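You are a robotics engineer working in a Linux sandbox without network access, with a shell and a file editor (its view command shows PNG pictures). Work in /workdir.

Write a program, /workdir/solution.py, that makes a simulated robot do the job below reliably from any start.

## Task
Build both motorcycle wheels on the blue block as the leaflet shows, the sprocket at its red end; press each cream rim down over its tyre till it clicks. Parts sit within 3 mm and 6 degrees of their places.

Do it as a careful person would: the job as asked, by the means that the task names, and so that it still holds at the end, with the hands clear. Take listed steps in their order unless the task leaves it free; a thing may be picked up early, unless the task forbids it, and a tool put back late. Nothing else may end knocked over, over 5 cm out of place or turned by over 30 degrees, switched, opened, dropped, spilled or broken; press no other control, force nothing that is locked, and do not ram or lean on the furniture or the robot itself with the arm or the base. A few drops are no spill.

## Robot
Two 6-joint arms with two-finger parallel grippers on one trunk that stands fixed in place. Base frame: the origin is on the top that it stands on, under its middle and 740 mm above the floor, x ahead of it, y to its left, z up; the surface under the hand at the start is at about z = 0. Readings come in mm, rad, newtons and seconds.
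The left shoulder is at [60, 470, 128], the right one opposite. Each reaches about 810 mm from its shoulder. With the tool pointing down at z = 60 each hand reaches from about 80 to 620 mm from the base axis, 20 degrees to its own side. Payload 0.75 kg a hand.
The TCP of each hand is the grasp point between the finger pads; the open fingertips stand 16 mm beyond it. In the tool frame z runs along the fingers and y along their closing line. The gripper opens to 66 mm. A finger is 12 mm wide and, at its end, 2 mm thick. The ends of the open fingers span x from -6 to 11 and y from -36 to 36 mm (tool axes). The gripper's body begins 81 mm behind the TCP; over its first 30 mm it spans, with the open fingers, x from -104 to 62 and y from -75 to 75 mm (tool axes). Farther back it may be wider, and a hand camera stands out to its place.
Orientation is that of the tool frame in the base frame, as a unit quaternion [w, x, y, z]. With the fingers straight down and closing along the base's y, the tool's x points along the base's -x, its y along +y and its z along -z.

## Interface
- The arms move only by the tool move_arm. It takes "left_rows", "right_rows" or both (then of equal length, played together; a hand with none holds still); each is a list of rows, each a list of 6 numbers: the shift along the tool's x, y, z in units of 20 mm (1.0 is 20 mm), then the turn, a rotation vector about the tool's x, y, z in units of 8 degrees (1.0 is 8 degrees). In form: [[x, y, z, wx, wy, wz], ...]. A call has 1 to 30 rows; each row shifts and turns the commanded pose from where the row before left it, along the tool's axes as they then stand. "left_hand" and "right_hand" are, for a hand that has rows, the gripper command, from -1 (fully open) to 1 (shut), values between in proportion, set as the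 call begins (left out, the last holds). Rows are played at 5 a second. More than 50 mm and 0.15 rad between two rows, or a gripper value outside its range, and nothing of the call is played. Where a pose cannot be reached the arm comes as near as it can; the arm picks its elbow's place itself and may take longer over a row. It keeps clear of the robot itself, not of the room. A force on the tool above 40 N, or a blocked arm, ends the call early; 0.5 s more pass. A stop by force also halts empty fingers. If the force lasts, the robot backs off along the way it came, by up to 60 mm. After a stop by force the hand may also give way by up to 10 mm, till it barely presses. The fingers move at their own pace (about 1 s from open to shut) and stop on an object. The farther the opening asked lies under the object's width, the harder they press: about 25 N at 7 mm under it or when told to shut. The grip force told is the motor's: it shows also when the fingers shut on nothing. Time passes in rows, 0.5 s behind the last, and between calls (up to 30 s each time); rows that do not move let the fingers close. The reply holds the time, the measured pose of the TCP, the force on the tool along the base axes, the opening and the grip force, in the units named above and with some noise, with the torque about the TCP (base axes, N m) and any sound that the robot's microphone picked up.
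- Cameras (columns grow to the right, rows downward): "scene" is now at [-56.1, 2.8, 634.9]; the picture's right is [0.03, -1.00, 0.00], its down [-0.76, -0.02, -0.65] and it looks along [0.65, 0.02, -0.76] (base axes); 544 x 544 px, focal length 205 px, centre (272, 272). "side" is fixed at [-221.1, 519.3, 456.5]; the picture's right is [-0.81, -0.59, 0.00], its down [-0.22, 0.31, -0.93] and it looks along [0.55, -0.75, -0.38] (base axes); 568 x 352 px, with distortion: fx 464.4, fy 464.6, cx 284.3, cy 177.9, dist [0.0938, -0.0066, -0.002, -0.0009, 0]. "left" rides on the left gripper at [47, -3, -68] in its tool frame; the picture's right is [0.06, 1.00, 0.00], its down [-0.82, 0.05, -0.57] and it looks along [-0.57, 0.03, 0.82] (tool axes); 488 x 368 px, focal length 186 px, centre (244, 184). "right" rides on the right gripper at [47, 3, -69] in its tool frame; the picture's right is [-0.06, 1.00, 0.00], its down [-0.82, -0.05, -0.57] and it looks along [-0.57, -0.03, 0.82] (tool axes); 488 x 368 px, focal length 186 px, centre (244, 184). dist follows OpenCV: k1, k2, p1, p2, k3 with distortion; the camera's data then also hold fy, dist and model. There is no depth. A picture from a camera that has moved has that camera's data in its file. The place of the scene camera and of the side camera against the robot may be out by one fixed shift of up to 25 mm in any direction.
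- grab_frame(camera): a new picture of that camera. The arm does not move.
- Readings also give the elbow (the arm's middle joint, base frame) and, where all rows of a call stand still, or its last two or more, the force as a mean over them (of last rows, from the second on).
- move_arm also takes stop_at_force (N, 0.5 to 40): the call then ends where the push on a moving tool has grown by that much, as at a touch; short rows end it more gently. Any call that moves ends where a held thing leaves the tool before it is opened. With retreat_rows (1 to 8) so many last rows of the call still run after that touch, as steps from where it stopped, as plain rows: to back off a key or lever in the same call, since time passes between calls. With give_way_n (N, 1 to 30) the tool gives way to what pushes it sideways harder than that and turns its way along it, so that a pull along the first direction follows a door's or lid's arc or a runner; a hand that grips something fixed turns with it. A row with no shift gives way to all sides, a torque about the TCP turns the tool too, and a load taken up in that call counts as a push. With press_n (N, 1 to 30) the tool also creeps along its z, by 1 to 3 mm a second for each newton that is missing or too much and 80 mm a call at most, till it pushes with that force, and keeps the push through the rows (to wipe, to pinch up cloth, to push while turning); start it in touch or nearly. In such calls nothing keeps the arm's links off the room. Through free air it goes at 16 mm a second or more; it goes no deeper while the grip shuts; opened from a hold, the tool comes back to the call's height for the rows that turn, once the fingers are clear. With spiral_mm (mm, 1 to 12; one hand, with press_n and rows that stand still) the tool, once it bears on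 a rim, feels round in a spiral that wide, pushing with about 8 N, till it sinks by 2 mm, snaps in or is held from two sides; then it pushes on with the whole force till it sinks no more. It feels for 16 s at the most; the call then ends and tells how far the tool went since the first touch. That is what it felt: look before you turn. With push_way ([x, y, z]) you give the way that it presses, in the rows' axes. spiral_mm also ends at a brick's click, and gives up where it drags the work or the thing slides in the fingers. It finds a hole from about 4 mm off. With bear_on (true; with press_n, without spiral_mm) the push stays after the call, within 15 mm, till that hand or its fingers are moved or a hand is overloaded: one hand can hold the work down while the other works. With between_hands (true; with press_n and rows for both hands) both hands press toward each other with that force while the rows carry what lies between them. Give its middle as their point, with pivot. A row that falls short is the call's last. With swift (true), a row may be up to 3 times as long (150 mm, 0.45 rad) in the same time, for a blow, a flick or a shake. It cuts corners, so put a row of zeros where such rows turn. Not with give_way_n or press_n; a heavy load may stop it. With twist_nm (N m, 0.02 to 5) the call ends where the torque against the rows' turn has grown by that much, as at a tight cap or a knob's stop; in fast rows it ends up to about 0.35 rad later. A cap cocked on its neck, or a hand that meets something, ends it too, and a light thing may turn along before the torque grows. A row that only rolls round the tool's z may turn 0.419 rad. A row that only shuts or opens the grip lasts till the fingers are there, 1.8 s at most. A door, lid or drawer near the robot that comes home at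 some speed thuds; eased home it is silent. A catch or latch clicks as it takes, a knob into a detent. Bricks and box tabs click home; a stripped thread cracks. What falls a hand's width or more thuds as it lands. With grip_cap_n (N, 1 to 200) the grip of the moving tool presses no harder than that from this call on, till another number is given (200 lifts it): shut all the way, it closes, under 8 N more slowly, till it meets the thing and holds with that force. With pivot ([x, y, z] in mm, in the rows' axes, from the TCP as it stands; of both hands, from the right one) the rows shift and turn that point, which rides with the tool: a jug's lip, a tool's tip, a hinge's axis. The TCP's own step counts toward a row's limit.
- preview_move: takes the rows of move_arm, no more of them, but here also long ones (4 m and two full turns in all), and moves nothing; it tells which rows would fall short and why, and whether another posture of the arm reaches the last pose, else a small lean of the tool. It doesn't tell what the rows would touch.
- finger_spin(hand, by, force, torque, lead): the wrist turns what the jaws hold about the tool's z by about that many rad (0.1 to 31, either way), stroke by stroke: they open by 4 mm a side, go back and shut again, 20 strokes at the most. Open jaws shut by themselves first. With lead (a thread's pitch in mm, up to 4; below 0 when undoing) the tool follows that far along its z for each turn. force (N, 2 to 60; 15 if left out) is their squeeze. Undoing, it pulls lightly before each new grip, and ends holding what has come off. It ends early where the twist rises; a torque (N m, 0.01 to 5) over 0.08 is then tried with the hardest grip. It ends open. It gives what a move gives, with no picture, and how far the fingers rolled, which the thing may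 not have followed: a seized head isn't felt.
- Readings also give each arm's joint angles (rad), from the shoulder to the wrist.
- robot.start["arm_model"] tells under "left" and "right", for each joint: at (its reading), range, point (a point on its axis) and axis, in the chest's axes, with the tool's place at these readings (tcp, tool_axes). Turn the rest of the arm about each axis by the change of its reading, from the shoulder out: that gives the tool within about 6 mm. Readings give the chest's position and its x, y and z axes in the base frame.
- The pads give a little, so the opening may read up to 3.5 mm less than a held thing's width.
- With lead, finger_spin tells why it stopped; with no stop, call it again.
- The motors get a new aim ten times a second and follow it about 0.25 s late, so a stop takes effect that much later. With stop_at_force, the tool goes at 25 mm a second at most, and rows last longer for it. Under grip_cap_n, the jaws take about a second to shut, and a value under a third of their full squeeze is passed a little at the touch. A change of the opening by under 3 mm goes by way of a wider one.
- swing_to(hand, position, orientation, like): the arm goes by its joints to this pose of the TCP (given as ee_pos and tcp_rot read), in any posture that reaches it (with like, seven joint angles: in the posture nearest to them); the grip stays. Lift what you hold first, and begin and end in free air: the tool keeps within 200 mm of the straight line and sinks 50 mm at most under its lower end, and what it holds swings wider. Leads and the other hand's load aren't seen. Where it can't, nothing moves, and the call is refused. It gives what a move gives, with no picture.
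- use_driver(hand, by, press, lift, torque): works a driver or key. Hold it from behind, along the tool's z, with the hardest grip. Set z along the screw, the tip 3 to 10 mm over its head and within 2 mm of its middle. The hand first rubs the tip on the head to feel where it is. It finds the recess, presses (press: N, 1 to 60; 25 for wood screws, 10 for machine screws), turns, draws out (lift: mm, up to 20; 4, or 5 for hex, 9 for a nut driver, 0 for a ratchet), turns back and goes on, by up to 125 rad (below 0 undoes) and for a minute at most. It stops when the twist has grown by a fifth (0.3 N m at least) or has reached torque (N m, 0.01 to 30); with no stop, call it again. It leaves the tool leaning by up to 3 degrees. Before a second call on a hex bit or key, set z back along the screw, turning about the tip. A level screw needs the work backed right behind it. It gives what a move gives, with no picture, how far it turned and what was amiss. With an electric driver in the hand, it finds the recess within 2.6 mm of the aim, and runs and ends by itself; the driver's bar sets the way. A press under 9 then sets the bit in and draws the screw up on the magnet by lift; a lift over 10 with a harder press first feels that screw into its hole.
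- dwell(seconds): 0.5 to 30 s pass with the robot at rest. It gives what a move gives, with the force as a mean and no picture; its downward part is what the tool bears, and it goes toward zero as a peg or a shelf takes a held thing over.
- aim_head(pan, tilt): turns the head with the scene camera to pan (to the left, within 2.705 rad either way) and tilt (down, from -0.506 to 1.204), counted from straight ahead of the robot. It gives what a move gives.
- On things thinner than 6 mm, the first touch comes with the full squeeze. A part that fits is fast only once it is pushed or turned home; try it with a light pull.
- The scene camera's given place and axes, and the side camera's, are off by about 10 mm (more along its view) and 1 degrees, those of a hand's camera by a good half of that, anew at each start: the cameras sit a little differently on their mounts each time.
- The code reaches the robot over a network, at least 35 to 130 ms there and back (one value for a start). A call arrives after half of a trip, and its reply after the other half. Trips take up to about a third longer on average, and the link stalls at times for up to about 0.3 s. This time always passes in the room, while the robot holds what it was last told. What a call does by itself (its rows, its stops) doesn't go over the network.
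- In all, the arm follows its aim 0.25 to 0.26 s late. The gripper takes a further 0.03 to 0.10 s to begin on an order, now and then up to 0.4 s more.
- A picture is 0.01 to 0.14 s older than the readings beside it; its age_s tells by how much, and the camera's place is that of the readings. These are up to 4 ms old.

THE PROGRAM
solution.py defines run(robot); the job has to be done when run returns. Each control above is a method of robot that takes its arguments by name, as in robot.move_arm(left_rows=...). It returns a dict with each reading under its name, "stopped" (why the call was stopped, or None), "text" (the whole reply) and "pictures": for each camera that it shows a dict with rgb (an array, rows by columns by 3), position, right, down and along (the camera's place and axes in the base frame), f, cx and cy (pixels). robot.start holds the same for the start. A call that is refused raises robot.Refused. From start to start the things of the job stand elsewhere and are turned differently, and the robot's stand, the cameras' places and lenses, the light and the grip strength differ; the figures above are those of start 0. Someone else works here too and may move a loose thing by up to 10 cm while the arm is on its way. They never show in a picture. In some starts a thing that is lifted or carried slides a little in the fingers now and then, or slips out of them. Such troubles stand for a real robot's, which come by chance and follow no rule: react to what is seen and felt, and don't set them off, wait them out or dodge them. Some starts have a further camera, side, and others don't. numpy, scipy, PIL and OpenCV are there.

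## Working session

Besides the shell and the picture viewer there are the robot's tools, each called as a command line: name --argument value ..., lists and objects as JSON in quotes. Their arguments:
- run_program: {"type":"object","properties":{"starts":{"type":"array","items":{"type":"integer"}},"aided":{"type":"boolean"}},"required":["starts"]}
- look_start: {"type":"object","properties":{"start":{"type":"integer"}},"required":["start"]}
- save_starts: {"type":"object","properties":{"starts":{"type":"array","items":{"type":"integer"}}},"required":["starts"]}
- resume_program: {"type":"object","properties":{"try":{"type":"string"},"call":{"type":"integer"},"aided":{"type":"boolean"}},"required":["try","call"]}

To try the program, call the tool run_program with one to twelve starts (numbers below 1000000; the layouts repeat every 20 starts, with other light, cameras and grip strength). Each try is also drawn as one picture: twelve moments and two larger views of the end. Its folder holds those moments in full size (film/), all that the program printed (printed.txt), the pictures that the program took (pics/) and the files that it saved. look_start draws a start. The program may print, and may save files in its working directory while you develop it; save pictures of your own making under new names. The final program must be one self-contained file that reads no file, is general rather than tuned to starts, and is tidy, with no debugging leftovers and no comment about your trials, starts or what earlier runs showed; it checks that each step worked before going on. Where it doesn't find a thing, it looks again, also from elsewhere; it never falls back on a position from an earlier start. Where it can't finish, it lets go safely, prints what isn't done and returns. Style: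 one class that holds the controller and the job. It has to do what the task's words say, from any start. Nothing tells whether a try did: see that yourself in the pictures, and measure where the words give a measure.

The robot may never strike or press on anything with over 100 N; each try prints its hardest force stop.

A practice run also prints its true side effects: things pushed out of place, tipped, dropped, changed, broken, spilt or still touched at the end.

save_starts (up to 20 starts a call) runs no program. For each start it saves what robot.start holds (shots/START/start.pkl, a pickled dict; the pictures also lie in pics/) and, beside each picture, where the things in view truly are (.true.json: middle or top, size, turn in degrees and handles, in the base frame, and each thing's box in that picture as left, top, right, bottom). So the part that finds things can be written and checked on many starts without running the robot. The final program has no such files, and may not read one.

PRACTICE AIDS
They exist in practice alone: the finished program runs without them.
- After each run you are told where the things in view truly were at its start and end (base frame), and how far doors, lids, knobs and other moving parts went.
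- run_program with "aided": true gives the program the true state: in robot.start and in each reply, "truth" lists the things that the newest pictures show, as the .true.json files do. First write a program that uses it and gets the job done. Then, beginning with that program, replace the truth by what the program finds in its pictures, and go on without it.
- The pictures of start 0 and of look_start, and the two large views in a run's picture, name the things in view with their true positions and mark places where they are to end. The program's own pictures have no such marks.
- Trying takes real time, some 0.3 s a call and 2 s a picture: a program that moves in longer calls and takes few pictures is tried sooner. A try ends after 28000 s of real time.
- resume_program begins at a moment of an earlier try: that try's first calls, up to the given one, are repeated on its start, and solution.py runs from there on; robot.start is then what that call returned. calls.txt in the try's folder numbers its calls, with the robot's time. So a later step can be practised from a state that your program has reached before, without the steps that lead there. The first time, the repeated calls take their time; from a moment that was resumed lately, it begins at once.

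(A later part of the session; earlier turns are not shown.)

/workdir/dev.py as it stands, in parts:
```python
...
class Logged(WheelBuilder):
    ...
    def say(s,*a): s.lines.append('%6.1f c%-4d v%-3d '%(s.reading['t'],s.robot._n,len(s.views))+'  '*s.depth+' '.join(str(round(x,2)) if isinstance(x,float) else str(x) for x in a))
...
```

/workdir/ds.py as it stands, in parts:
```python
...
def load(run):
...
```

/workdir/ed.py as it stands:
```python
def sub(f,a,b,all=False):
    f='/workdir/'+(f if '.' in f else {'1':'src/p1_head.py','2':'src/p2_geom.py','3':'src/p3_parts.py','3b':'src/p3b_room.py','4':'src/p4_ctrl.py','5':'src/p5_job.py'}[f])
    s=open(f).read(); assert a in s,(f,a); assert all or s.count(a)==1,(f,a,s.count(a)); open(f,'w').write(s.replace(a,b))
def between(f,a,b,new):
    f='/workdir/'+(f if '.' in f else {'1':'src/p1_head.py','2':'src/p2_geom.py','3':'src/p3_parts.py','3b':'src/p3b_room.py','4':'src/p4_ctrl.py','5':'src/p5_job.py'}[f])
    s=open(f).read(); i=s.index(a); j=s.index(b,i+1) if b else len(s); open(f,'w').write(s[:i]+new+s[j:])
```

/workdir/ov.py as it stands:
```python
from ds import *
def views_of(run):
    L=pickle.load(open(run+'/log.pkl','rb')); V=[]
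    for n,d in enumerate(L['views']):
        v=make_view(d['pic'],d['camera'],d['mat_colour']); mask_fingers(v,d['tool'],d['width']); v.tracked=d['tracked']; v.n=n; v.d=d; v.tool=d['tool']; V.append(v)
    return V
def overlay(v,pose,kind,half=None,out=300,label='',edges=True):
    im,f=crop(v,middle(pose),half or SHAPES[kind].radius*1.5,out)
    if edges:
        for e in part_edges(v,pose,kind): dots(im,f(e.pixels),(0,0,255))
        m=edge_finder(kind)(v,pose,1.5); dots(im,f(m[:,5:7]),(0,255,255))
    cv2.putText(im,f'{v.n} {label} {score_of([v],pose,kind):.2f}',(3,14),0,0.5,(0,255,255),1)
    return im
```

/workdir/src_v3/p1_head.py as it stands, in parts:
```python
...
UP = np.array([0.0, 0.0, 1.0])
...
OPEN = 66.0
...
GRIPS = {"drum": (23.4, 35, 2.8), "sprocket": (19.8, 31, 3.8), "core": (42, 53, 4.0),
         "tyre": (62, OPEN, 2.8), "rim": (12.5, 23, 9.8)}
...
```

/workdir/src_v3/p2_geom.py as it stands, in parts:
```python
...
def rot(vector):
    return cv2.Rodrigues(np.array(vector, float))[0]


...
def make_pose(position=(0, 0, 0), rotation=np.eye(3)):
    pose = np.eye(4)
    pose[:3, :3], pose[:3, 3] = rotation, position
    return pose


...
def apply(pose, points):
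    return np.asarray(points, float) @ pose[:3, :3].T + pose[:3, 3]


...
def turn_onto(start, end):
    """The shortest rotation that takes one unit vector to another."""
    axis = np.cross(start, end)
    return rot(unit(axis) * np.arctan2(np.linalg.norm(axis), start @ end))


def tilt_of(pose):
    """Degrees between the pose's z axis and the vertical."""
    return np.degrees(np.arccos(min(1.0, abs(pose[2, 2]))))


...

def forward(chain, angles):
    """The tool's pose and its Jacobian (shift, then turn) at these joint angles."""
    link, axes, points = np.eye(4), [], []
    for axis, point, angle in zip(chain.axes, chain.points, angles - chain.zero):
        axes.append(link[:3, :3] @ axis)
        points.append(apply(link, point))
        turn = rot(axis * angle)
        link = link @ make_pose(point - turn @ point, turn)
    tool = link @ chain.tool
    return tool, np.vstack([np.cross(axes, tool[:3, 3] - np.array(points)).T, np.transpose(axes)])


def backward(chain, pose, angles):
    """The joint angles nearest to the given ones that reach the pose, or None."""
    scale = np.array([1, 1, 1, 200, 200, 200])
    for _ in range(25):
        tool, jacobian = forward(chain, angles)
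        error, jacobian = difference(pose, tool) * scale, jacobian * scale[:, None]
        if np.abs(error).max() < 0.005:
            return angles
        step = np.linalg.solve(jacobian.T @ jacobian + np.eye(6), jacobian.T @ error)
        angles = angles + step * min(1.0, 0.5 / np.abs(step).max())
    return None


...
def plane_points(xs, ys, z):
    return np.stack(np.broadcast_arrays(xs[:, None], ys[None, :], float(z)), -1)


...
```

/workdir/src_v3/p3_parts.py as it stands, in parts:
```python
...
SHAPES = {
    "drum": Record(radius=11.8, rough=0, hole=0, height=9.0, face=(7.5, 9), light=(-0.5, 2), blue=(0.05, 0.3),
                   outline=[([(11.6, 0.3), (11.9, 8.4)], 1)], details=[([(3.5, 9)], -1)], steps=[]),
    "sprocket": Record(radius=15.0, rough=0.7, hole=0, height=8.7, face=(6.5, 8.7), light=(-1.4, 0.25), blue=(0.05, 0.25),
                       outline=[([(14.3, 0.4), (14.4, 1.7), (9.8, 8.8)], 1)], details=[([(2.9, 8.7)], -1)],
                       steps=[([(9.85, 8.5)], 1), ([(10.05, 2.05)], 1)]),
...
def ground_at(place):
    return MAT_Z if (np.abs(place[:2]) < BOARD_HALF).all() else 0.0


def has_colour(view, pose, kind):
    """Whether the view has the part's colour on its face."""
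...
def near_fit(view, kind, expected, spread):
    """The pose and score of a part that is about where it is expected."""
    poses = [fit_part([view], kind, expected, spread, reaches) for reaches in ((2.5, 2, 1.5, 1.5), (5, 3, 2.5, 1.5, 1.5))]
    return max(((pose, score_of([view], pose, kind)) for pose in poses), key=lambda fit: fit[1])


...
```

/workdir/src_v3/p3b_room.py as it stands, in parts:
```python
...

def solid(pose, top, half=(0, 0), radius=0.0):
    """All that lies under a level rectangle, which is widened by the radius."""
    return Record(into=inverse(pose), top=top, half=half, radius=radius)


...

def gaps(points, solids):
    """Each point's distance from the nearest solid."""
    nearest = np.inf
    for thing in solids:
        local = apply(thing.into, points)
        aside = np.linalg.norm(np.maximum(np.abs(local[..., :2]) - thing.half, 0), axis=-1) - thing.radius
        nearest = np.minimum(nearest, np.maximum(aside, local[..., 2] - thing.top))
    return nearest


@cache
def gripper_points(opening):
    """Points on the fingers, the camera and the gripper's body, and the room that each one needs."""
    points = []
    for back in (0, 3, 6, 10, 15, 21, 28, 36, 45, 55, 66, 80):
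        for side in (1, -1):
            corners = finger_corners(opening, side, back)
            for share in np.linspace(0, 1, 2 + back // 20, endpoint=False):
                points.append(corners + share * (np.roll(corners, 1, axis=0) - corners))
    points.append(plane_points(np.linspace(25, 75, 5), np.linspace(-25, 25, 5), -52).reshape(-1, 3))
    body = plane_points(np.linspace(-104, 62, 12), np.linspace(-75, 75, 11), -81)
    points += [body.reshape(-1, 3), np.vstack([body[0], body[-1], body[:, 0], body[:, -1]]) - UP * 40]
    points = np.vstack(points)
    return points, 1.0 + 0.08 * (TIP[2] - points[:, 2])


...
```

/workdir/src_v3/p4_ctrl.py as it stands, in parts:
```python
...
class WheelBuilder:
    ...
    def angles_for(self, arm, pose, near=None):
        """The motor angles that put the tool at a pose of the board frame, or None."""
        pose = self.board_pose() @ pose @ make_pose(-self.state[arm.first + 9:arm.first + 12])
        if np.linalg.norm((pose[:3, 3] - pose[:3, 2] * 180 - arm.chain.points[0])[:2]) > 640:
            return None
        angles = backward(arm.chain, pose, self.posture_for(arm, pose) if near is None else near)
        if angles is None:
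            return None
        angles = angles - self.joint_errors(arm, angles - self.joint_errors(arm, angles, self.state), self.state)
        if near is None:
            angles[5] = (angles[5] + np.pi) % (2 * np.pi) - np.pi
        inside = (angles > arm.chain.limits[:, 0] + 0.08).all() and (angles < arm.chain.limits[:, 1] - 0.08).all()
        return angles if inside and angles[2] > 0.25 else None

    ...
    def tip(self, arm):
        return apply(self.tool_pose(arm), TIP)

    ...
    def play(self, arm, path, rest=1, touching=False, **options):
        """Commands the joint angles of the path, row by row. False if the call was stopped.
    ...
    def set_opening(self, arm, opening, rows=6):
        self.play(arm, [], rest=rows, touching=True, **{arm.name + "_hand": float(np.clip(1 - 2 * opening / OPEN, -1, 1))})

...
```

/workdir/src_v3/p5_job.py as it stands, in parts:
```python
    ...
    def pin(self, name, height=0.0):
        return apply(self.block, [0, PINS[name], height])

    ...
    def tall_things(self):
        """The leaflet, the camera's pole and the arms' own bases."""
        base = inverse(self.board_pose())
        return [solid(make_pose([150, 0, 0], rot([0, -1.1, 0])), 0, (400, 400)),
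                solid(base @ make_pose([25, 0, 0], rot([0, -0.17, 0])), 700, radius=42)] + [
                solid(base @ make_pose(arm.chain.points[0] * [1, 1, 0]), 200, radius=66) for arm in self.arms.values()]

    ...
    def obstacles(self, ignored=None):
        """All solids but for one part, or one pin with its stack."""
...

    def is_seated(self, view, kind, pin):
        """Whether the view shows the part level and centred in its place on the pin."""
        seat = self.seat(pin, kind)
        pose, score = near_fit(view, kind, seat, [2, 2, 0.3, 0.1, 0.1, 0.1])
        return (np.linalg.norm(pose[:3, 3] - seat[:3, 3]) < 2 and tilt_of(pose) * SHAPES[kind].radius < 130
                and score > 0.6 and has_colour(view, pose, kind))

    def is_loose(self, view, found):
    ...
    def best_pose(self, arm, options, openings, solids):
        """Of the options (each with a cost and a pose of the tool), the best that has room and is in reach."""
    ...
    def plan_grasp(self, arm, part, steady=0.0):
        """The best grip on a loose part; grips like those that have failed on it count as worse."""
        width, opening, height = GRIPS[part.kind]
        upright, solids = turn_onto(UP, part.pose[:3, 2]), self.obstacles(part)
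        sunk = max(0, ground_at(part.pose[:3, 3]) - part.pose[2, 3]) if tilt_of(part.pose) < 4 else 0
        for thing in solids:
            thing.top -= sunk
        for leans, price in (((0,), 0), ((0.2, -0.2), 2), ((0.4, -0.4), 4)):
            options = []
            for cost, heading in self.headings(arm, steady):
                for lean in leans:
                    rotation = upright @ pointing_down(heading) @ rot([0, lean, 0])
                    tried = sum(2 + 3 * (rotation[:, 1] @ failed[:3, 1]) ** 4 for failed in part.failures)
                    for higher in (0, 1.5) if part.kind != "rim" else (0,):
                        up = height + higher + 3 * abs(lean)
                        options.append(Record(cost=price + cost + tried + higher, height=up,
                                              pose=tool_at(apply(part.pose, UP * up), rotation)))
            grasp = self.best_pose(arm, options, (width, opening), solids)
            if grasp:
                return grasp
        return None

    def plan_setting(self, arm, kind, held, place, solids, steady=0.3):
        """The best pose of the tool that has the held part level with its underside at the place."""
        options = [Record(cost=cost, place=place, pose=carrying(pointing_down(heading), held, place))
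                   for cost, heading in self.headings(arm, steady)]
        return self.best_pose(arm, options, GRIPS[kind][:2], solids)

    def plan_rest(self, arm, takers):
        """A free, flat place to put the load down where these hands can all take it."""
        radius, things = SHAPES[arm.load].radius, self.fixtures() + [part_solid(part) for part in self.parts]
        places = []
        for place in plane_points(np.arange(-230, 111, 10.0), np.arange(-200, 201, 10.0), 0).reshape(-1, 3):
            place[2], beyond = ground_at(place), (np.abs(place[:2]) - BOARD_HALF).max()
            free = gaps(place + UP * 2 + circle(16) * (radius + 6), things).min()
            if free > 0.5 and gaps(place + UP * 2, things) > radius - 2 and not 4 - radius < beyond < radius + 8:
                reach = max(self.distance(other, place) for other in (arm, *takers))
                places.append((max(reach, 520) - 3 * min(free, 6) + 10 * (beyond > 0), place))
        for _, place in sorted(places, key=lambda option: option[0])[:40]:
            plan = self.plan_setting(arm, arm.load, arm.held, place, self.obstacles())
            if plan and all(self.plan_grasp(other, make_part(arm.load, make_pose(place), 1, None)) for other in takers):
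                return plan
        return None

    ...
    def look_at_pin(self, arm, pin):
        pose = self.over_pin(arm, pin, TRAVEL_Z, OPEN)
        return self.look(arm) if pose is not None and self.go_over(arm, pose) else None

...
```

```bash
cd /workdir && sed -n 260,520p src/p5_job.py
```

```text
        return self.travel(arm, shifted(self.tool_pose(arm), UP * 12), 3) and self.holds(arm)

    def holds(self, arm):
        return arm.load is not None and -5 < self.width(arm) - GRIPS[arm.load][0] < 4

    def check_load(self, arm):
        """Measures how the part lies in the fingers. Gives the view, or None if it is not as it should be."""
        if not self.holds(arm):
            return None
        view = self.look(arm)
        expected = view.tool @ arm.held
        pose, score = near_fit(view, arm.load, expected, [1.5, 1.5, 0.3, 0.03, 0.03, 0.03])
        for turn in (0, -0.25, 0.25) if score < 0.85 else ():
            start = view.tool @ make_pose(TIP, rot([0, turn, 0])) @ make_pose(-TIP) @ arm.held
            slid = fit_part([view], arm.load, expected, [3, 3, 3, 0.15, 0.15, 0.15], start=start)
            if score_of([view], slid, arm.load) > score + 0.08:
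                pose, score = slid, score_of([view], slid, arm.load)
        if score < 0.45:
            return None
        arm.held = inverse(view.tool) @ pose
        return view

    # ------------------------------------------------------------------ carrying

    def load_height(self, arm):
        return (self.tool_pose(arm) @ arm.held)[2, 3]

    def ways(self, arm, goal):
        """Ways for the load as lists of places, first those that are short and least over the block."""
        start, half = apply(self.tool_pose(arm), arm.held[:3, 3]), np.add(BLOCK_HALF, SHAPES[arm.load].radius)
        x, y = half + 12
        around = apply(self.block, [[0, y, 0], [0, -y, 0]] + [[side, end, 0] for side in (x, -x) for end in (y, -y, *PINS.values())])
        ways = [[*stops, goal] for count in range(3) for stops in permutations(around, count)]

        def cost(way):
            legs = np.array([np.linspace(a, b, 30) for a, b in zip([start, *way], way)])
            over = (np.abs(apply(inverse(self.block), legs)[..., :2]) < half).all(2).mean(1)
            high = np.array(way)[:, 2] > CARRY_Z
            return np.linalg.norm((legs[:, -1] - legs[:, 0])[:, :2], axis=1) @ (1 + high + 10 * over) + 30 * len(way)

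        return sorted(ways, key=cost)[:6]

    def plan_leg(self, arm, start, rotation, place, solids):
        """Two poses of the tool, over the start and over the place, between which the load passes low but clear."""
        radius = SHAPES[arm.load].radius
        underside = apply(arm.held, np.vstack([circle(16) * radius, circle(8) * radius / 2, [0, 0, 0]]))
        for height in np.arange(max(CARRY_Z, place[2]), 100, 7):
            ends = (shifted(start, UP * max(0, height - apply(start, arm.held[:3, 3])[2])),
                    carrying(rotation, arm.held, [*place[:2], height]))
            begin = self.angles_for(arm, ends[0])
            path = None if begin is None else self.route(arm, ends[1], begin=begin)
            if path is None:
                return None
            tools = (self.tool_pose(arm, angles) for angles in (begin, *path))
            if all(gaps(apply(tool, underside), solids).min() > 11 and room(tool, GRIPS[arm.load][0], solids) > 0 for tool in tools):
                return ends
        return None

    def carry(self, arm, pose):
        """Takes the load to a pose of the tool or over it, so that it would fall but little and on free ground."""
        solids = self.obstacles()
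        for way in self.ways(arm, apply(pose, arm.held[:3, 3])):
            stops = [self.tool_pose(arm)]
            for place in way:
                stops += self.plan_leg(arm, stops[-1], pose[:3, :3], place, solids) or [None]
                if stops[-1] is None:
                    break
            else:
                return all(self.travel(arm, stop) and self.holds(arm) for before, stop in zip(stops, stops[1:])
                           if not np.allclose(stop, before, atol=0.01))
        return self.go_over(arm, pose)

    # ------------------------------------------------------------------ putting down

    def let_go(self, arm):
        """Opens the fingers, draws them off the part and looks back at it."""
        self.set_opening(arm, GRIPS[arm.load][1] if arm.load else min(OPEN, self.width(arm) + 11))
        arm.load = None
        self.travel(arm, self.tool_pose(arm) @ make_pose(-UP * 14), 3)
        self.rise(arm, max(self.tip(arm)[2] + 16, 70))
        self.set_opening(arm, OPEN, 4)
        return self.look(arm)

    def put_down(self, arm):
        """Sets the load on a free place, to be gripped anew by either hand if that can be."""
        plan = self.plan_rest(arm, self.arms.values()) or self.plan_rest(arm, ())
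        if not (plan and self.carry(arm, plan.pose)):
            return False
        self.check_load(arm)
        pose = carrying(plan.pose[:3, :3], arm.held, plan.place)
        if not (self.holds(arm) and self.travel(arm, shifted(pose, UP * 7), 10)):
            return False
        self.lower(arm, shifted(pose, -UP), arm.held[:3, 3], 2.0)
        self.note_parts(self.let_go(arm))
        return True

    def bring_over(self, arm, pin):
        """Carries the load to just over the pin. Gives the tool's rotation there, or None."""
        for attempt in range(4):
            plan = self.plan_mounting(arm, arm.load, arm.held, pin, 3 if attempt else 0.3)
            if plan is None:
                return None
            pose = shifted(plan.pose, UP * (PIN_Z + 8 - SEATS[arm.load]))
            if attempt and np.abs(self.miss(arm, pose)[[0, 1, 3, 4]] / [8, 8, 0.15, 0.15]).max() < 1:
                return plan.pose[:3, :3] if self.travel(arm, pose, 10) else None
            view = self.check_load(arm) if self.carry(arm, shifted(pose, UP * 5)) else None
            if view is None or not covers_block(view, self.block):
                return None
        return None

    def thread(self, arm, rotation, pin):
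        """Centres the load over the pin and slides it down to its seat. False if it won't go on."""
        def at(height):
            return carrying(rotation, arm.held, self.pin(pin, height) + offset)

        entry, clicks = SEATS["core"] + SHAPES["core"].height if arm.load == "tyre" else PIN_Z, self.clicks
        for offset in (np.zeros(3), np.zeros(3), *(circle(6)[[0, 3, 1, 4, 2, 5]] * 1.5) @ rotation.T * [1, 1, 0]):
            if not (self.settle(arm, at(entry + 2.5), 0.7, arm.held[:3, 3]) and self.check_load(arm)
                    and self.settle(arm, at(entry + 2), 0.45, arm.held[:3, 3])):
                return False
            if self.lower(arm, at(entry - 4), arm.held[:3, 3], 4.0) < 1.5 and self.push_home(arm) or self.clicks > clicks:
                return True
            self.block_doubt += np.diag([0.5, 0.5, 0.005]) ** 2
            raised = shifted(self.tool_pose(arm), UP * (entry + 8 - self.load_height(arm)))
            if not (self.holds(arm) and self.travel(arm, raised, 3) and self.check_load(arm)
                    and abs(self.miss(arm, at(entry))[3:]).max() < 0.3):
                return False
        return False

    def push_home(self, arm):
        """Slides the load down to its seat. False if it sticks."""
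        height = SEATS[arm.load]
        if self.holds(arm) and self.load_height(arm) > height + 6:
            self.travel(arm, shifted(self.tool_pose(arm), UP * (height + 3.5 - self.load_height(arm))), 3)
        seat = shifted(self.tool_pose(arm), UP * (height - self.load_height(arm)))
        self.block_doubt += np.diag([0.3, 0.3, 0.003]) ** 2
        return any(self.holds(arm) and self.lower(arm, shifted(seat, -UP), arm.held[:3, 3], force) < 2.8 for force in (3, 8))

    def press(self, arm, point, clicks):
        """Bears down ever harder on the rim under the fingers until it has clicked."""
        pose = self.tool_pose(arm)
        for force in (4, 7, 10, 14, 18, 22, 26):
            if self.clicks > clicks or not self.nudge(arm, pose, point, force):
                break
        self.nudge(arm, self.tool_pose(arm), point, 0)
        return self.clicks > clicks

    def mount(self, arm, pin):
        """Puts the load on the pin and lets it go there. False if it does not sit there in the end."""
        kind, clicks = arm.load, self.clicks
        rotation = self.bring_over(arm, pin)
        home = rotation is not None and self.thread(arm, rotation, pin)
        if home and kind == "rim":
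            self.press(arm, arm.held[:3, 3], clicks)
        if not home and (self.holds(arm) or np.linalg.norm((self.tip(arm) - self.pin(pin))[:2]) > 40):
            return False
        view = self.let_go(arm)
        if not self.is_seated(view, kind, pin):
            view = self.look_at_pin(arm, pin)
            if not (view and self.is_seated(view, kind, pin)):
                return False
        self.stacks[pin].append(kind)
        if kind == "rim" and self.clicks > clicks:
            self.clicked.add(pin)
        return True

    def over_pin(self, arm, pin, height, opening):
        """The best pose that has the empty fingers over the pin at that height, or None."""
        options = [Record(cost=cost, pose=tool_at(self.pin(pin, height), pointing_down(heading)))
                   for cost, heading in self.headings(arm, 0.3)]
        plan = self.best_pose(arm, options, (opening,), self.obstacles(pin))
        return plan and plan.pose

    def look_at_pin(self, arm, pin):
        pose = self.over_pin(arm, pin, TRAVEL_Z, OPEN)
        return self.look(arm) if pose is not None and self.go_over(arm, pose) else None

    def click_rim(self, pin):
        """Presses with shut fingers on the hub of a rim that lies on its wheel but has not clicked."""
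        top = SEATS["rim"] + SHAPES["rim"].height
        for arm in sorted(self.arms.values(), key=lambda arm: arm.parked) * 2:
            if pin in self.clicked or self.over_pin(arm, pin, top, 0) is None:
                continue
            self.take_over(arm)
            self.look_at_pin(arm, pin)
            self.set_opening(arm, 0)
            pose, clicks = self.over_pin(arm, pin, top, 0), self.clicks
            if self.travel(arm, shifted(pose, UP * 8), 10) and self.settle(arm, shifted(pose, UP * 5), 0.8):
                self.lower(arm, shifted(pose, -UP * 2), TIP, 4.0)
                if self.press(arm, TIP, clicks):
                    self.clicked.add(pin)
            self.rise(arm)
            self.set_opening(arm, OPEN)

    # ------------------------------------------------------------------ the job

    def get_ready(self):
        """Finds the board, calibrates both arms on it and notes the parts."""
        for arm in self.arms.values():
            self.park(arm)
        if not self.find_board():
            return False
        for arm in self.arms.values():
            self.take_over(arm)
            views = self.first_survey(arm)
            if sum(view.tracked for view in views) < 2:
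                return False
            for view in views:
                self.note_parts(view)
        return True

    def recover(self, arm):
        """Empties the hand after a setback, and looks at what lies around it."""
        put = any(self.holds(arm) and self.put_down(arm) for _ in range(3))
        self.setbacks.append(self.tip(arm))
        if self.holds(arm):
            self.lower(arm, shifted(self.tool_pose(arm), -UP * self.load_height(arm)), arm.held[:3, 3], 2.0)
        if self.width(arm) < OPEN - 2 or self.tip(arm)[2] < 65:
            self.note_parts(self.let_go(arm))
        if not put and self.rise(arm, 150):
            self.note_parts(self.look(arm))

    def do_step(self, kind):
        """Does one step of the leaflet."""
        for _ in range(ATTEMPTS):
            plan = self.are_known(kind) and self.plan_job(kind) or self.search(kind)
            if plan is None:
                return False
            if not self.pick(plan.arm, plan.part, plan.grasp):
                plan.part.failures.append(plan.grasp.pose)
                self.recover(plan.arm)
            elif not self.mount(plan.arm, plan.pin):
                self.recover(plan.arm)
            elif kind == "rim" and plan.pin not in self.clicked:
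                self.click_rim(plan.pin)
            if not self.pins_for(kind):
                return True
        return False

    def build(self):
        """Does the job, clears the hands away and tells what is left undone."""
        if any(self.get_ready() for _ in range(3)):
            for kind in SEATS:
                if not self.do_step(kind):
                    break
        else:
            print("The board was not found.")
        for arm in self.arms.values():
            self.park(arm)
        undone = [f"the {kind} is not on the {pin} pin" for kind in SEATS for pin in self.pins_for(kind)]
        undone += [f"the {pin} rim has not clicked" for pin in PINS if pin not in self.clicked]
        print("Not done: " + "; ".join(undone) + "." if undone else "Both wheels are built and have clicked.")


def run(robot):
    WheelBuilder(robot).build()
```

```bash
cd /workdir && cat dev.py; cat tr.sh; cat ed.py; cat t23.py; cat build.py
```

```text
import sys,pickle,time,traceback,json; sys.path.insert(0,'/workdir')
import numpy as np
from wheel import *
np.set_printoptions(suppress=True,linewidth=200,precision=2)
KIND={'brake drum':'drum','chain sprocket':'sprocket','grey wheel core':'core','treaded tyre':'tyre','cream wheel rim':'rim'}
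TRACE=['pick','mount','put_down','thread','lower','settle','check_load','sight_part','let_go','plan_job','bring_over','press','is_seated','recover','search','find_block','click_rim','push_home','carry']
class Logged(WheelBuilder):
    def __init__(s,robot):
        s.views=[]; s.plays=[]; s.tag=''; s.lines=[]; s.depth=0; super().__init__(robot)
        cfg=getattr(robot,'cfg',{}); s.drop=cfg.get('drop'); s.most=cfg.get('most',1); s.dropped={}; s.rng=np.random.default_rng(int(abs(robot.start['left_ee_pos'][0])*10)+cfg.get('seed',0))
    def say(s,*a): s.lines.append('%6.1f c%-4d v%-3d '%(s.reading['t'],s.robot._n,len(s.views))+'  '*s.depth+' '.join(str(round(x,2)) if isinstance(x,float) else str(x) for x in a))
    def place_view(s,arm,picture,angles,loaded=False):
        before=s.tool_pose(arm,angles)
        v=super().place_view(arm,picture,angles,loaded)
        v.n=len(s.views); v.innov=difference(v.tool,before)
        f=sys._getframe(2).f_code.co_name
        s.views.append(dict(tag=f,hand=arm.name,pic=picture,camera=v.camera,tool=v.tool,tracked=v.tracked,width=s.width(arm),mat_colour=v.mat_colour,innov=v.innov,truth=s.reading.get('truth'),board=s.state[:3].copy(),t=s.reading['t'],block=s.block,load=arm.load,held=arm.held,call=s.robot._n))
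        if not v.tracked or np.linalg.norm(v.innov[:3])>3: s.say('view',f,'tracked',v.tracked,v.innov[:3])
        return v
    def play(s,arm,path,rest=1,touching=False,**o):
        a0,c0,t0=arm.angles,arm.command,s.reading['t']
        r=super().play(arm,path,rest,touching,**o)
        R=s.reading
        s.plays.append(dict(hand=arm.name,a0=a0,c0=c0,a1=arm.angles,c1=arm.command,sent=path[-1] if len(path) else c0,n=len(path),rest=rest,t0=t0,t1=R['t'],by=sys._getframe(1).f_code.co_name,tip=s.tip(arm),force=R[arm.name+'_ft_force'],w=s.width(arm),o=o,stopped=R['stopped'],tag=s.tag,call=s.robot._n,touching=touching))
        extra={k:v for k,v in R.items() if not k.startswith(('left','right','chest','head')) and k not in('t','text','pictures','truth','stopped','real')}
        if R['stopped'] or extra: s.say('!!',R['stopped'],extra)
        return r
    def carry_(s,arm,pose):
        s.carrying=True
        try: return WheelBuilder.carry(s,arm,pose)
        finally: s.carrying=False
    def follow(s,arm,path):
        # practice only: let go on purpose somewhere along a carry, to exercise the recovery
        if getattr(s,'carrying',0) and path is not None and s.drop and arm.load:
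            a,b=s.tip(arm),apply(s.tool_pose(arm,path[-1]),TIP)
            over=max(b[2],a[2])>62 and np.abs(b[:2]-BLOCK_AT).max()<60
            if np.linalg.norm((b-a)[:2])>30 and s.dropped.get(arm.load,0)<s.most and s.rng.random()<s.drop[int(over)]:
                s.dropped[arm.load]=s.dropped.get(arm.load,0)+1
                share=s.rng.uniform(0.1,0.95); end=s.tool_pose(arm,path[-1])
                mid=shifted(end,(a-b)*(1-share)) if over else s.tool_pose(arm,path[int(share*len(path))])
                WheelBuilder.follow(s,arm,s.route(arm,mid))
                s.say('** DROP',arm.load,(s.tool_pose(arm)@arm.held)[:3,3])
                nxt=s.route(arm,shifted(mid,unit((b-a)*[1,1,0])*12))
                s.play(arm,nxt if nxt is not None else [],rest=4,**{arm.name+'_hand':-1.0}); s.set_opening(arm,0)
                return False
        return WheelBuilder.follow(s,arm,path)
    def save(s):
        open('trace.txt','w').write('\n'.join(s.lines)+'\n')
        pickle.dump(dict(views=s.views,plays=s.plays,truth=s.robot.start.get('truth')),open('log.pkl','wb'))
def traced(name):
    f=getattr(Logged,name+'_',None) or getattr(WheelBuilder,name)
    def g(s,*a,**k):
        n=s.robot._n; big=name in('pick','mount','put_down','press','recover','search','click_rim')
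        if big: s.say(name,getattr(a[0],'name',a[0]) if a else '',*[x.kind+str(middle(x.pose))+' tilt %.0f'%tilt_of(x.pose) if hasattr(x,'kind') else x for x in a[1:] if isinstance(x,str) or hasattr(x,'kind')]); s.depth+=1
        r=f(s,*a,**k)
        if big: s.depth-=1; s.say('->',name,bool(r))
        elif name in('settle','lower'):
            pt=a[2] if name=='lower' else a[3] if len(a)>3 else TIP
            s.say(name,'n=%d'%(s.robot._n-n),r,'miss',s.miss(a[0],a[1],pt)[:3],'z',apply(s.tool_pose(a[0]),pt)[2])
        elif name=='check_load': h=a[0].held; s.say(name,r and 'sc %.2f blk %d'%(score_of([r],r.tool@h,a[0].load),covers_block(r,s.block)),'held',h[:3,3]-TIP,np.degrees(h[:2,2]),'w',s.width(a[0]),'block',s.block[:2,3]-BLOCK_AT,round(s.block[1,0]*44,2))
        elif name=='sight_part': p=a[1]; s.say(name,r,p.pose[:3,3],'tilt',tilt_of(p.pose),len(p.views))
        elif name=='plan_job': s.say(name,r and (r.arm.name,r.part.kind,r.pin,float(round(r.cost,1))),' '.join('%s(%d,%d,%d)'%(p.kind[:2],*middle(p.pose).round()) for p in s.parts))
        elif name=='is_seated':
            seat=s.seat(a[2],a[1]); p=near_fit(a[0],a[1],seat,[2,2,0.3,0.1,0.1,0.1])[0]; s.say(name,r,p[:3,3]-seat[:3,3],tilt_of(p),score_of([a[0]],p,a[1]))
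        elif name in('find_block','thread','push_home'): s.say(name,r)
        elif name=='carry': s.say(name,r,[p['tip'].round().astype(int).tolist() for p in s.plays if p['call']>n])
        return r
    setattr(Logged,name,g)
for n in TRACE:
    if hasattr(WheelBuilder,n): traced(n)
class Recorder:
    def __init__(s,robot): s.r=robot; s.start=robot.start; s.Refused=robot.Refused; s.calls=[]; s._n=0; s.cfg=json.load(open('/workdir/cfg.json')); s.start['cfg']=s.cfg
    def __getattr__(s,name):
        def f(**k):
            t=time.monotonic()
            try: r=getattr(s.r,name)(**k); r['real']=time.monotonic()-t
            except s.Refused as e:
                s.calls.append((name,k,('refused',str(e)))); raise
            s.calls.append((name,k,r)); s._n+=1; return r
        return f
class End(BaseException): pass
class Player:
    class Refused(Exception): pass
    def __init__(s,run,upto=10**9,strict=True):
        s.start,s.calls=pickle.load(open(run+'/calls.pkl','rb')); s._n=0; s.i=0; s.upto=upto; s.strict=strict; s.cfg=s.start.get('cfg',{})
    def __getattr__(s,name):
        def f(**k):
            if s.i>=len(s.calls) or s._n>=s.upto: raise End('end')
            n,k0,r=s.calls[s.i]
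            if n!=name or (s.strict and (set(k)!=set(k0) or any(len(k[a])!=len(k0[a]) for a in k if a.endswith('rows')))): raise End('diverged at %d %s %s'%(s._n,n,name))
            s.i+=1
            if isinstance(r,tuple): raise s.Refused(r[1])
            s._n+=1; return r
        return f
def replay(run,upto=10**9,strict=True,quiet=False):
    b=Logged(Player(run,upto,strict))
    try: b.build()
    except End as e:
        if not quiet: print(e)
    return b
def run(robot):
    rec=Recorder(robot); b=Logged(rec)
    try: b.build()
    finally:
        b.save(); pickle.dump((rec.start,rec.calls),open('calls.pkl','wb'))
#!/bin/bash
# compact trace: only the notable lines
for d in "$@"; do echo "== $d"; grep -E "\*\*|!! [^N]|False|None|search |put_down [lr]|click_rim|find_block" $d/trace.txt | grep -v "\-> recover\|'snap'" | cut -c1-130; done
def sub(f,a,b,all=False):
    f='/workdir/'+(f if '.' in f else {'1':'src/p1_head.py','2':'src/p2_geom.py','3':'src/p3_parts.py','3b':'src/p3b_room.py','4':'src/p4_ctrl.py','5':'src/p5_job.py'}[f])
    s=open(f).read(); assert a in s,(f,a); assert all or s.count(a)==1,(f,a,s.count(a)); open(f,'w').write(s.replace(a,b))
def between(f,a,b,new):
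    f='/workdir/'+(f if '.' in f else {'1':'src/p1_head.py','2':'src/p2_geom.py','3':'src/p3_parts.py','3b':'src/p3b_room.py','4':'src/p4_ctrl.py','5':'src/p5_job.py'}[f])
    s=open(f).read(); i=s.index(a); j=s.index(b,i+1) if b else len(s); open(f,'w').write(s[:i]+new+s[j:])
from ov import *
import dev
st,calls=pickle.load(open('runs/021_start16/calls.pkl','rb')); b=WheelBuilder(Record(start=st)); arm=b.arms['right']
print(arm.chain.points, arm.chain.tool[:3,3])
def links(chain,angles):
    link,pts=np.eye(4),[]
    for axis,point,angle in zip(chain.axes,chain.points,angles-chain.zero):
        pts.append(apply(link,point)); t=rot(axis*angle); link=link@make_pose(point-t@point,t)
    return np.array(pts),link@chain.tool
for i,(n,k,r) in enumerate(calls):
    if n=='move_arm' and 'right_rows' in k and 490<i<545:
        a=np.array(r['right_joint angles'])[JOINTS]; P,T=links(arm.chain,a)
        seg=np.linspace(P[2],P[4],40); d=np.linalg.norm((apply(inverse(make_pose([25,0,0],rot([0,-0.17,0]))),seg))[:,:2],axis=1)
        if i%2==0: print(i,'leant' in r['text'],'elbow',P[2].round(),'wrist',P[4].round(),'tcp',T[:3,3].round(),'d',d.min().round(),seg[d.argmin()].round())
print([r['text'] for n,k,r in calls if 'leant' in r['text']][0][-300:])
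for run in sorted(glob.glob('runs/021*')):
    L=pickle.load(open(run+'/log.pkl','rb')); P=L['plays']
    print(run,[(round(float(p['tip'][2]-q['tip'][2]),1)) for q,p in zip(P,P[1:]) if p['by']=='set_opening' and p['rest']==7])
import glob
open('/workdir/wheel.py','w').write(''.join(open(f).read() for f in sorted(glob.glob('/workdir/src/p*.py'))).rstrip()+'\n')
```

```bash
cd /workdir && cat > e1.py <<'EOF'
from ed import *
between('2','def forward(chain, angles):','def backward(', '''def joints_of(chain, angles):
    """The tool's pose at these joint angles, and each joint's axis and a point on it."""
    link, axes, points = np.eye(4), [], []
    for axis, point, angle in zip(chain.axes, chain.points, angles - chain.zero):
        axes.append(link[:3, :3] @ axis)
        points.append(apply(link, point))
        turn = rot(axis * angle)
        link = link @ make_pose(point - turn @ point, turn)
    return link @ chain.tool, np.array(axes), np.array(points)


def forward(chain, angles):
    """The tool's pose and its Jacobian (shift, then turn) at these joint angles."""
    tool, axes, points = joints_of(chain, angles)
    return tool, np.vstack([np.cross(axes, tool[:3, 3] - points).T, axes.T])


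''')
sub('3b','''def solid(pose,''','''POLE = make_pose([25, 0, 0], rot([0, -0.17, 0]))  # of the scene camera, in the base frame


def solid(pose,''')
sub('3b','''@cache
def gripper_points''','''def passes_pole(chain, angles):
    """Whether the forearm is clear of the camera's pole."""
    elbow, wrist = joints_of(chain, angles)[2][[2, 4]]
    return gaps(np.linspace(elbow, wrist, 20), [solid(POLE, 700)]).min() > 62


@cache
def gripper_points''')
sub('5','''solid(base @ make_pose([25, 0, 0], rot([0, -0.17, 0])), 700, radius=42)]''','''solid(base @ POLE, 700, radius=42)]''')
sub('4','''        return angles if inside and angles[2] > 0.25 else None''','''        return angles if inside and angles[2] > 0.25 and passes_pole(arm.chain, angles) else None''')
sub('4','''        self.play(arm, [], rest=rows, touching=True, **{arm.name + "_hand": float(np.clip(1 - 2 * opening / OPEN, -1, 1))})''',
'''        """Moves the fingers while the joints are at ease, so that the tool does not creep."""
        grip = {arm.name + "_hand": float(np.clip(1 - 2 * opening / OPEN, -1, 1))}
        self.play(arm, [arm.angles], rest=rows - 1, touching=True, **grip)''')
EOF
python3 e1.py && python3 build.py && python3 -c "import wheel" && cat t22.py && cat ov.py && cat show.py; grep -n "is_seated" runs/021*/trace.txt | grep -v True | cut -c1-150
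```

```text
from ov import *
import time,dev
def sim(b):
    def follow(arm,path):
        if path is None: return False
        arm.angles=arm.command=path[-1]; print('    ->',(b.tool_pose(arm)@arm.held)[:3,3].round(),len(path)); return True
    b.follow=follow; b.holds=lambda arm:True
for run,kind,idx,stacks in (('runs/020_start10','rim',range(85,88),{'front':['drum','core','tyre','rim'],'rear':['sprocket','core','tyre']}),('runs/020_start11','tyre',range(60,63),{'front':['drum','core'],'rear':['sprocket','core','tyre']})):
    V=views_of(run); b=dev.replay(run,upto=22,strict=False,quiet=True); sim(b)
    print(len(b.parts)); allparts=list(b.parts)
    for k in SEATS:
      for _ in range(1 if k in('drum','sprocket') else 2):
        t=time.time(); plan=b.plan_job(k); 
        if not plan: print('noplan',k); continue
        arm=plan.arm; arm.angles=b.angles_for(arm,shifted(plan.grasp.pose,UP*12)); arm.load=k; arm.held=inverse(plan.grasp.pose)@plan.part.pose; b.parts.remove(plan.part)
        s=b.plan_mounting(arm,k,arm.held,plan.pin,0.3); print(k,arm.name,middle(plan.part.pose).round(),plan.pin,bool(s)); t=time.time()
        if s: b.carry(arm,shifted(s.pose,UP*(70-SEATS[k])))
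        else: b.carry(arm,b.plan_rest(arm,b.arms.values()).pose)
        print('   %.1fs'%(time.time()-t)); b.stacks[plan.pin].append(k)
    b.stacks=stacks; b.block=V[idx[0]].d['block']
    views=[V[i] for i in idx]; b.parts=[p for p in distinct([g for g in seek_parts(views[0],kind) if confirm(g,views)]) if b.is_loose(views[0],p)]
    for arm in b.arms.values():
        g=b.plan_grasp(arm,b.parts[0]); print(arm.name,g and (g.cost,tilt_of(g.pose),g.pose[:3,2],g.pose[:3,0]))
    plan=b.plan_job(kind); print(plan and (plan.cost,plan.arm.name,plan.pin))
from ds import *
def views_of(run):
    L=pickle.load(open(run+'/log.pkl','rb')); V=[]
    for n,d in enumerate(L['views']):
        v=make_view(d['pic'],d['camera'],d['mat_colour']); mask_fingers(v,d['tool'],d['width']); v.tracked=d['tracked']; v.n=n; v.d=d; v.tool=d['tool']; V.append(v)
    return V
def overlay(v,pose,kind,half=None,out=300,label='',edges=True):
    im,f=crop(v,middle(pose),half or SHAPES[kind].radius*1.5,out)
    if edges:
        for e in part_edges(v,pose,kind): dots(im,f(e.pixels),(0,0,255))
        m=edge_finder(kind)(v,pose,1.5); dots(im,f(m[:,5:7]),(0,255,255))
    cv2.putText(im,f'{v.n} {label} {score_of([v],pose,kind):.2f}',(3,14),0,0.5,(0,255,255),1)
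    return im
import sys,pickle,cv2,numpy as np
from mont import mont
L=pickle.load(open(sys.argv[1]+'/log.pkl','rb'))
idx=[int(a) for a in sys.argv[2:]] or range(len(L['views']))
ims=[]
for i in idx:
    v=L['views'][i]; im=v['pic']['rgb'][...,::-1].copy(); cv2.putText(im,f"{i} {v['tag'] if isinstance(v['tag'],str) else v['tag'][0]}",(3,14),0,0.5,(0,255,255),1); ims.append(im)
mont(ims,'v/a.png',cols=3)
runs/021_start10/trace.txt:175: 663.1 c452  v68    is_seated False [ 0.12 -0.06 -0.09] 4.79 1.0
runs/021_start11/trace.txt:141: 474.9 c344  v56    is_seated False [-0.18 -0.32  0.01] 5.44 0.85
```

```bash
cd /workdir && cat > e2.py <<'EOF'
from ed import *
sub('3b','''def gaps(points, solids):''','''def lowered(solids, depth):
    return [Record(**dict(vars(thing), top=thing.top - depth)) for thing in solids]


def gaps(points, solids):''')
sub('5','''        upright, solids = turn_onto(UP, part.pose[:3, 2]), self.obstacles(part)
        sunk = max(0, ground_at(part.pose[:3, 3]) - part.pose[2, 3]) if tilt_of(part.pose) < 4 else 0
        for thing in solids:
            thing.top -= sunk
''','''        sunk = max(0, ground_at(part.pose[:3, 3]) - part.pose[2, 3]) if tilt_of(part.pose) < 4 else 0
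        upright, solids = turn_onto(UP, part.pose[:3, 2]), lowered(self.obstacles(part), sunk)
''')
sub('5','''        return self.best_pose(arm, options, GRIPS[kind][:2], solids)''','''        return self.best_pose(arm, options, GRIPS[kind][:2], lowered(solids, 2.5))''')
sub('5','''                places.append((max(reach, 520) - 3 * min(free, 6) + 10 * (beyond > 0), place))''',
'''                way = np.linalg.norm(place - self.tip(arm))
                places.append((max(reach, 520) - 3 * min(free, 6) + 10 * (beyond > 0) + 0.05 * way, place))''')
sub('5','''        places = []
        for place in plane_points(np.arange(-230''','''        places, tip = [], self.tip(arm)
        for place in plane_points(np.arange(-230''')
sub('5','''                way = np.linalg.norm(place - self.tip(arm))
''','''                way = np.linalg.norm(place - tip)
''')
sub('5','''    def is_seated(self, view, kind, pin):
        """Whether the view shows the part level and centred in its place on the pin."""
        seat = self.seat(pin, kind)
        pose, score = near_fit(view, kind, seat, [2, 2, 0.3, 0.1, 0.1, 0.1])
        return (np.linalg.norm(pose[:3, 3] - seat[:3, 3]) < 2 and tilt_of(pose) * SHAPES[kind].radius < 130
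                and score > 0.6 and has_colour(view, pose, kind))
''','''    def is_seated(self, view, kind, pin, felt):
        """Whether the view shows the part level and centred on the pin. It is stricter if that was not felt."""
        seat = self.seat(pin, kind)
        pose, score = near_fit(view, kind, seat, [2, 2, 0.3, 0.1, 0.1, 0.1])
        return (np.linalg.norm(pose[:3, 3] - seat[:3, 3]) < 2 and score > 0.6 and has_colour(view, pose, kind)
                and tilt_of(pose) * SHAPES[kind].radius < (200 if felt else 130))
''')
sub('5','''        if not self.is_seated(view, kind, pin):
            view = self.look_at_pin(arm, pin)
            if not (view and self.is_seated(view, kind, pin)):''','''        if not self.is_seated(view, kind, pin, home):
            view = self.look_at_pin(arm, pin)
            if not (view and self.is_seated(view, kind, pin, home)):''')
sub('dev.py',"""        if R['stopped'] or extra: s.say('!!',R['stopped'],extra)
""","""        if R['stopped'] or extra: s.say('!!',R['stopped'],extra)
        if 'leant' in R['text'] or 'body' in R['text'] or 'fell short' in R['text']: s.say('** TEXT',R['text'][-200:].replace('\\n',' '))
""")
EOF
python3 e2.py && python3 build.py && python3 -c "import dev" && python3 - <<'EOF'
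import pickle,glob,re,collections
c=collections.Counter()
for run in sorted(glob.glob('/workdir/runs/021*')):
    st,calls=pickle.load(open(run+'/calls.pkl','rb'))
    for n,k,r in calls:
        if isinstance(r,dict):
            for l in r['text'].split('\n'):
                if not re.match(r'^(t|left_\w+|right_\w+|chest|head|truth)',l): c[re.sub(r'[-\d.]+','#',l)[:150]]+=1
for l,n in c.most_common(20): print(n,l)
EOF
echo '{"drop":[0.3,0.4],"most":1,"seed":0}' > cfg.json; cat solution.py
```

```text
2114 right joints allow a turn about the tool's z of: [#, #]
1125 left joints allow a turn about the tool's z of: [#, #]
18 right hand out of reach, approached as far as the arm can: row # (row #: the arm would meet the robot's body; short by # mm and # rad)
16 heard: snap
1 stopped in row # (left hand): the held thing left the tool; the commanded pose is now the measured one
import sys; sys.path.insert(0,'/workdir')
from dev import run
```

run_program --starts '[18,19,0,1]'

```text
start 18: the program ran to its end; ended at 661 s after 497 calls; force stops 0; side effects: none; picture: runs/022_start18/film.png
truly, at the start (base frame, mm): brake drum middle [153.0, -12.0, 23.0], turned -90.0 degrees; chain sprocket middle [153.0, -80.0, 23.0], turned -90.0 degrees; grey wheel core middle [314.0, 157.0, 16.0], turned 69.0 degrees; treaded tyre middle [113.0, -209.0, 17.0], turned 129.0 degrees; grey wheel core middle [114.0, 130.0, 16.0], turned -105.0 degrees; treaded tyre middle [169.0, 48.0, 17.0], turned -88.0 degrees; cream wheel rim middle [212.0, 191.0, 10.0], turned -108.0 degrees; cream wheel rim middle [211.0, -318.0, 6.0], turned 177.0 degrees; wheel block middle [255.0, -50.0, 34.0], turned -90.0 degrees; wheel project board middle [225.0,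 -50.0, 12.0], turned -90.0 degrees; wheel leaflet middle [488.0, -115.0, 133.0], turned -86.0 degrees
truly, at the end (base frame, mm): brake drum middle [255.0, -6.0, 34.0], turned -100.0 degrees; chain sprocket middle [255.0, -94.0, 34.0], turned -90.0 degrees; grey wheel core middle [255.0, -94.0, 43.0], turned 39.0 degrees; treaded tyre middle [255.0, -94.0, 46.0], turned 140.0 degrees; grey wheel core middle [255.0, -6.0, 43.0], turned -105.0 degrees; treaded tyre middle [255.0, -6.0, 46.0], turned -87.0 degrees; cream wheel rim middle [255.0, -6.0, 55.0], turned -108.0 degrees; cream wheel rim middle [255.0, -94.0, 55.0], turned -173.0 degrees; red tape gun middle [269.0, -606.0, 29.0], turned 10.0 degrees; wheel leaflet middle [488.0, -115.0, 133.0], turned -86.0 degrees; wheel block middle [255.0, -50.0, 34.0], turned -90.0 degrees; wheel project board middle [225.0, -50.0, 12.0], turned -90.0 degrees; address label middle [260.0, -790.0, 75.0], turned -90.0 degrees; label feeder middle [286.0, -790.0, 38.0], turned -90.0 degrees
Both wheels are built and have clicked.

start 19: the program ran to its end; ended at 457 s after 309 calls; force stops 0; side effects: none; picture: runs/022_start19/film.png
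truly, at the start (base frame, mm): brake drum middle [253.0, -12.0, 23.0], turned -90.0 degrees; chain sprocket middle [253.0, -80.0, 23.0], turned -90.0 degrees; grey wheel core middle [340.0, 124.0, 20.0], turned -178.0 degrees; treaded tyre middle [144.0, -136.0, 6.0], turned -2.0 degrees; grey wheel core middle [264.0, 184.0, 12.0], turned -46.0 degrees; treaded tyre middle [211.0, -243.0, 17.0], turned -126.0 degrees; cream wheel rim middle [201.0, 9.0, 17.0], turned 173.0 degrees; cream wheel rim middle [435.0, -135.0, 17.0], turned 115.0 degrees; wheel block middle [355.0, -50.0, 34.0], turned -90.0 degrees; wheel project board middle [325.0, -50.0, 12.0], turned -90.0 degrees; wheel leaflet middle [603.0, -48.0, 133.0], turned -89.0 degrees
truly, at the end (base frame, mm): brake drum middle [356.0, -5.0, 34.0], turned -90.0 degrees; chain sprocket middle [356.0, -94.0, 34.0], turned -78.0 degrees; grey wheel core middle [355.0, -94.0, 43.0], turned 121.0 degrees; treaded tyre middle [144.0, -136.0, 6.0], turned -2.0 degrees; grey wheel core middle [213.0, 20.0, 24.0], turned -43.0 degrees; treaded tyre middle [211.0, -243.0, 17.0], turned -126.0 degrees; cream wheel rim middle [201.0, 9.0, 17.0], turned 173.0 degrees; cream wheel rim middle [435.0, -135.0, 17.0], turned 115.0 degrees; red tape gun middle [369.0, -606.0, 29.0], turned 10.0 degrees; address label middle [360.0, -790.0, 75.0], turned -90.0 degrees; wheel block middle [355.0, -50.0, 34.0], turned -90.0 degrees; wheel project board middle [325.0, -50.0, 12.0], turned -90.0 degrees; label feeder middle [386.0, -790.0, 38.0], turned -90.0 degrees; brown carton left top flap middle [215.0, -795.0, 9.0], turned to 0.0 degrees (shut 90.0, open 0.0)
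truly, parts that move: brown carton left top flap turns from 90 (shut) to 0 (open) degrees: 0 at the start, 0 to 0 on the way, 0 at the end
Not done: the core is not on the front pin; the tyre is not on the front pin; the tyre is not on the rear pin; the rim is not on the front pin; the rim is not on the rear pin; the front rim has not clicked; the rear rim has not clicked.

start 0: the program ran to its end; ended at 951 s after 695 calls; force stops 0; side effects: none; picture: runs/022_start0/film.png
truly, at the start (base frame, mm): brake drum middle [253.0, -12.0, 23.0], turned -90.0 degrees; chain sprocket middle [253.0, -80.0, 23.0], turned -90.0 degrees; grey wheel core middle [338.0, 199.0, 5.0], turned 2.0 degrees; treaded tyre middle [348.0, -277.0, 15.0], turned 43.0 degrees; grey wheel core middle [372.0, 94.0, 20.0], turned -32.0 degrees; treaded tyre middle [206.0, -258.0, 16.0], turned 23.0 degrees; cream wheel rim middle [199.0, -120.0, 17.0], turned 5.0 degrees; cream wheel rim middle [267.0, -159.0, 17.0], turned 99.0 degrees; wheel block middle [355.0, -50.0, 34.0], turned -90.0 degrees; wheel project board middle [325.0, -50.0, 12.0], turned -90.0 degrees; wheel leaflet middle [592.0, -75.0, 133.0], turned -88.0 degrees
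truly, at the end (base frame, mm): brake drum middle [355.0, -6.0, 34.0], turned 0.0 degrees; chain sprocket middle [355.0, -94.0, 34.0], turned -128.0 degrees; grey wheel core middle [355.0, -6.0, 43.0], turned 0.0 degrees; treaded tyre middle [356.0, -6.0, 46.0], turned 43.0 degrees; grey wheel core middle [355.0, -94.0, 43.0], turned 89.0 degrees; treaded tyre middle [355.0, -94.0, 46.0], turned 26.0 degrees; cream wheel rim middle [355.0, -94.0, 55.0], turned 5.0 degrees; cream wheel rim middle [355.0, -6.0, 55.0], turned 95.0 degrees; red tape gun middle [369.0, -606.0, 29.0], turned 10.0 degrees; wheel block middle [355.0, -50.0, 34.0], turned -90.0 degrees; wheel project board middle [325.0, -50.0, 12.0], turned -90.0 degrees; address label middle [360.0, -790.0, 75.0], turned -90.0 degrees; brown carton left top flap middle [215.0, -795.0, 9.0], turned to 0.0 degrees (shut 90.0, open 0.0)
truly, parts that move: brown carton left top flap turns from 90 (shut) to 0 (open) degrees: 0 at the start, 0 to 0 on the way, 0 at the end
Both wheels are built and have clicked.

start 1: the program ran to its end; ended at 825 s after 601 calls; force stops 0; side effects: none; picture: runs/022_start1/film.png
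truly, at the start (base frame, mm): brake drum middle [253.0, 38.0, 23.0], turned -90.0 degrees; chain sprocket middle [253.0, -30.0, 23.0], turned -90.0 degrees; grey wheel core middle [431.0, 249.0, 5.0], turned 18.0 degrees; treaded tyre middle [416.0, -157.0, 24.0], turned -131.0 degrees; grey wheel core middle [269.0, 188.0, 16.0], turned -143.0 degrees; treaded tyre middle [270.0, -202.0, 21.0], turned 17.0 degrees; cream wheel rim middle [180.0, 187.0, 12.0], turned 48.0 degrees; cream wheel rim middle [163.0, -148.0, 6.0], turned -143.0 degrees; wheel block middle [355.0, 0.0, 34.0], turned -90.0 degrees; wheel project board middle [325.0, 0.0, 12.0], turned -90.0 degrees; wheel leaflet middle [596.0, -22.0, 133.0], turned -92.0 degrees
truly, at the end (base frame, mm): brake drum middle [355.0, 44.0, 34.0], turned -90.0 degrees; chain sprocket middle [355.0, -44.0, 34.0], turned -94.0 degrees; grey wheel core middle [355.0, -44.0, 43.0], turned 15.0 degrees; treaded tyre middle [354.0, 45.0, 46.0], turned 179.0 degrees; grey wheel core middle [355.0, 44.0, 43.0], turned -144.0 degrees; treaded tyre middle [355.0, -44.0, 46.0], turned -8.0 degrees; cream wheel rim middle [355.0, 44.0, 55.0], turned 46.0 degrees; cream wheel rim middle [355.0, -44.0, 55.0], turned -139.0 degrees; red tape gun middle [369.0, -556.0, 29.0], turned 10.0 degrees; address label middle [360.0, -740.0, 75.0], turned -90.0 degrees; brown carton left top flap middle [215.0, -745.0, 9.0], turned to 0.0 degrees (shut 90.0, open 0.0); label feeder middle [386.0, -740.0, 38.0], turned -90.0 degrees; brown carton left wall middle [125.0, -745.0, 9.0], turned to 2.0 degrees (shut 90.0, open 0.0); brown carton front top flap middle [219.0, -780.0, 2.0], turned to 0.0 degrees (shut 90.0, open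 0.0)
truly, parts that move: brown carton left top flap turns from 90 (shut) to 0 (open) degrees: 0 at the start, 0 to 0 on the way, 0 at the end; brown carton left wall turns from 90 (shut) to 0 (open) degrees: 2 at the start, 2 to 2 on the way, 2 at the end; brown carton front top flap turns from 90 (shut) to 0 (open) degrees: 0 at the start, 0 to 0 on the way, 0 at the end
Both wheels are built and have clicked.
```

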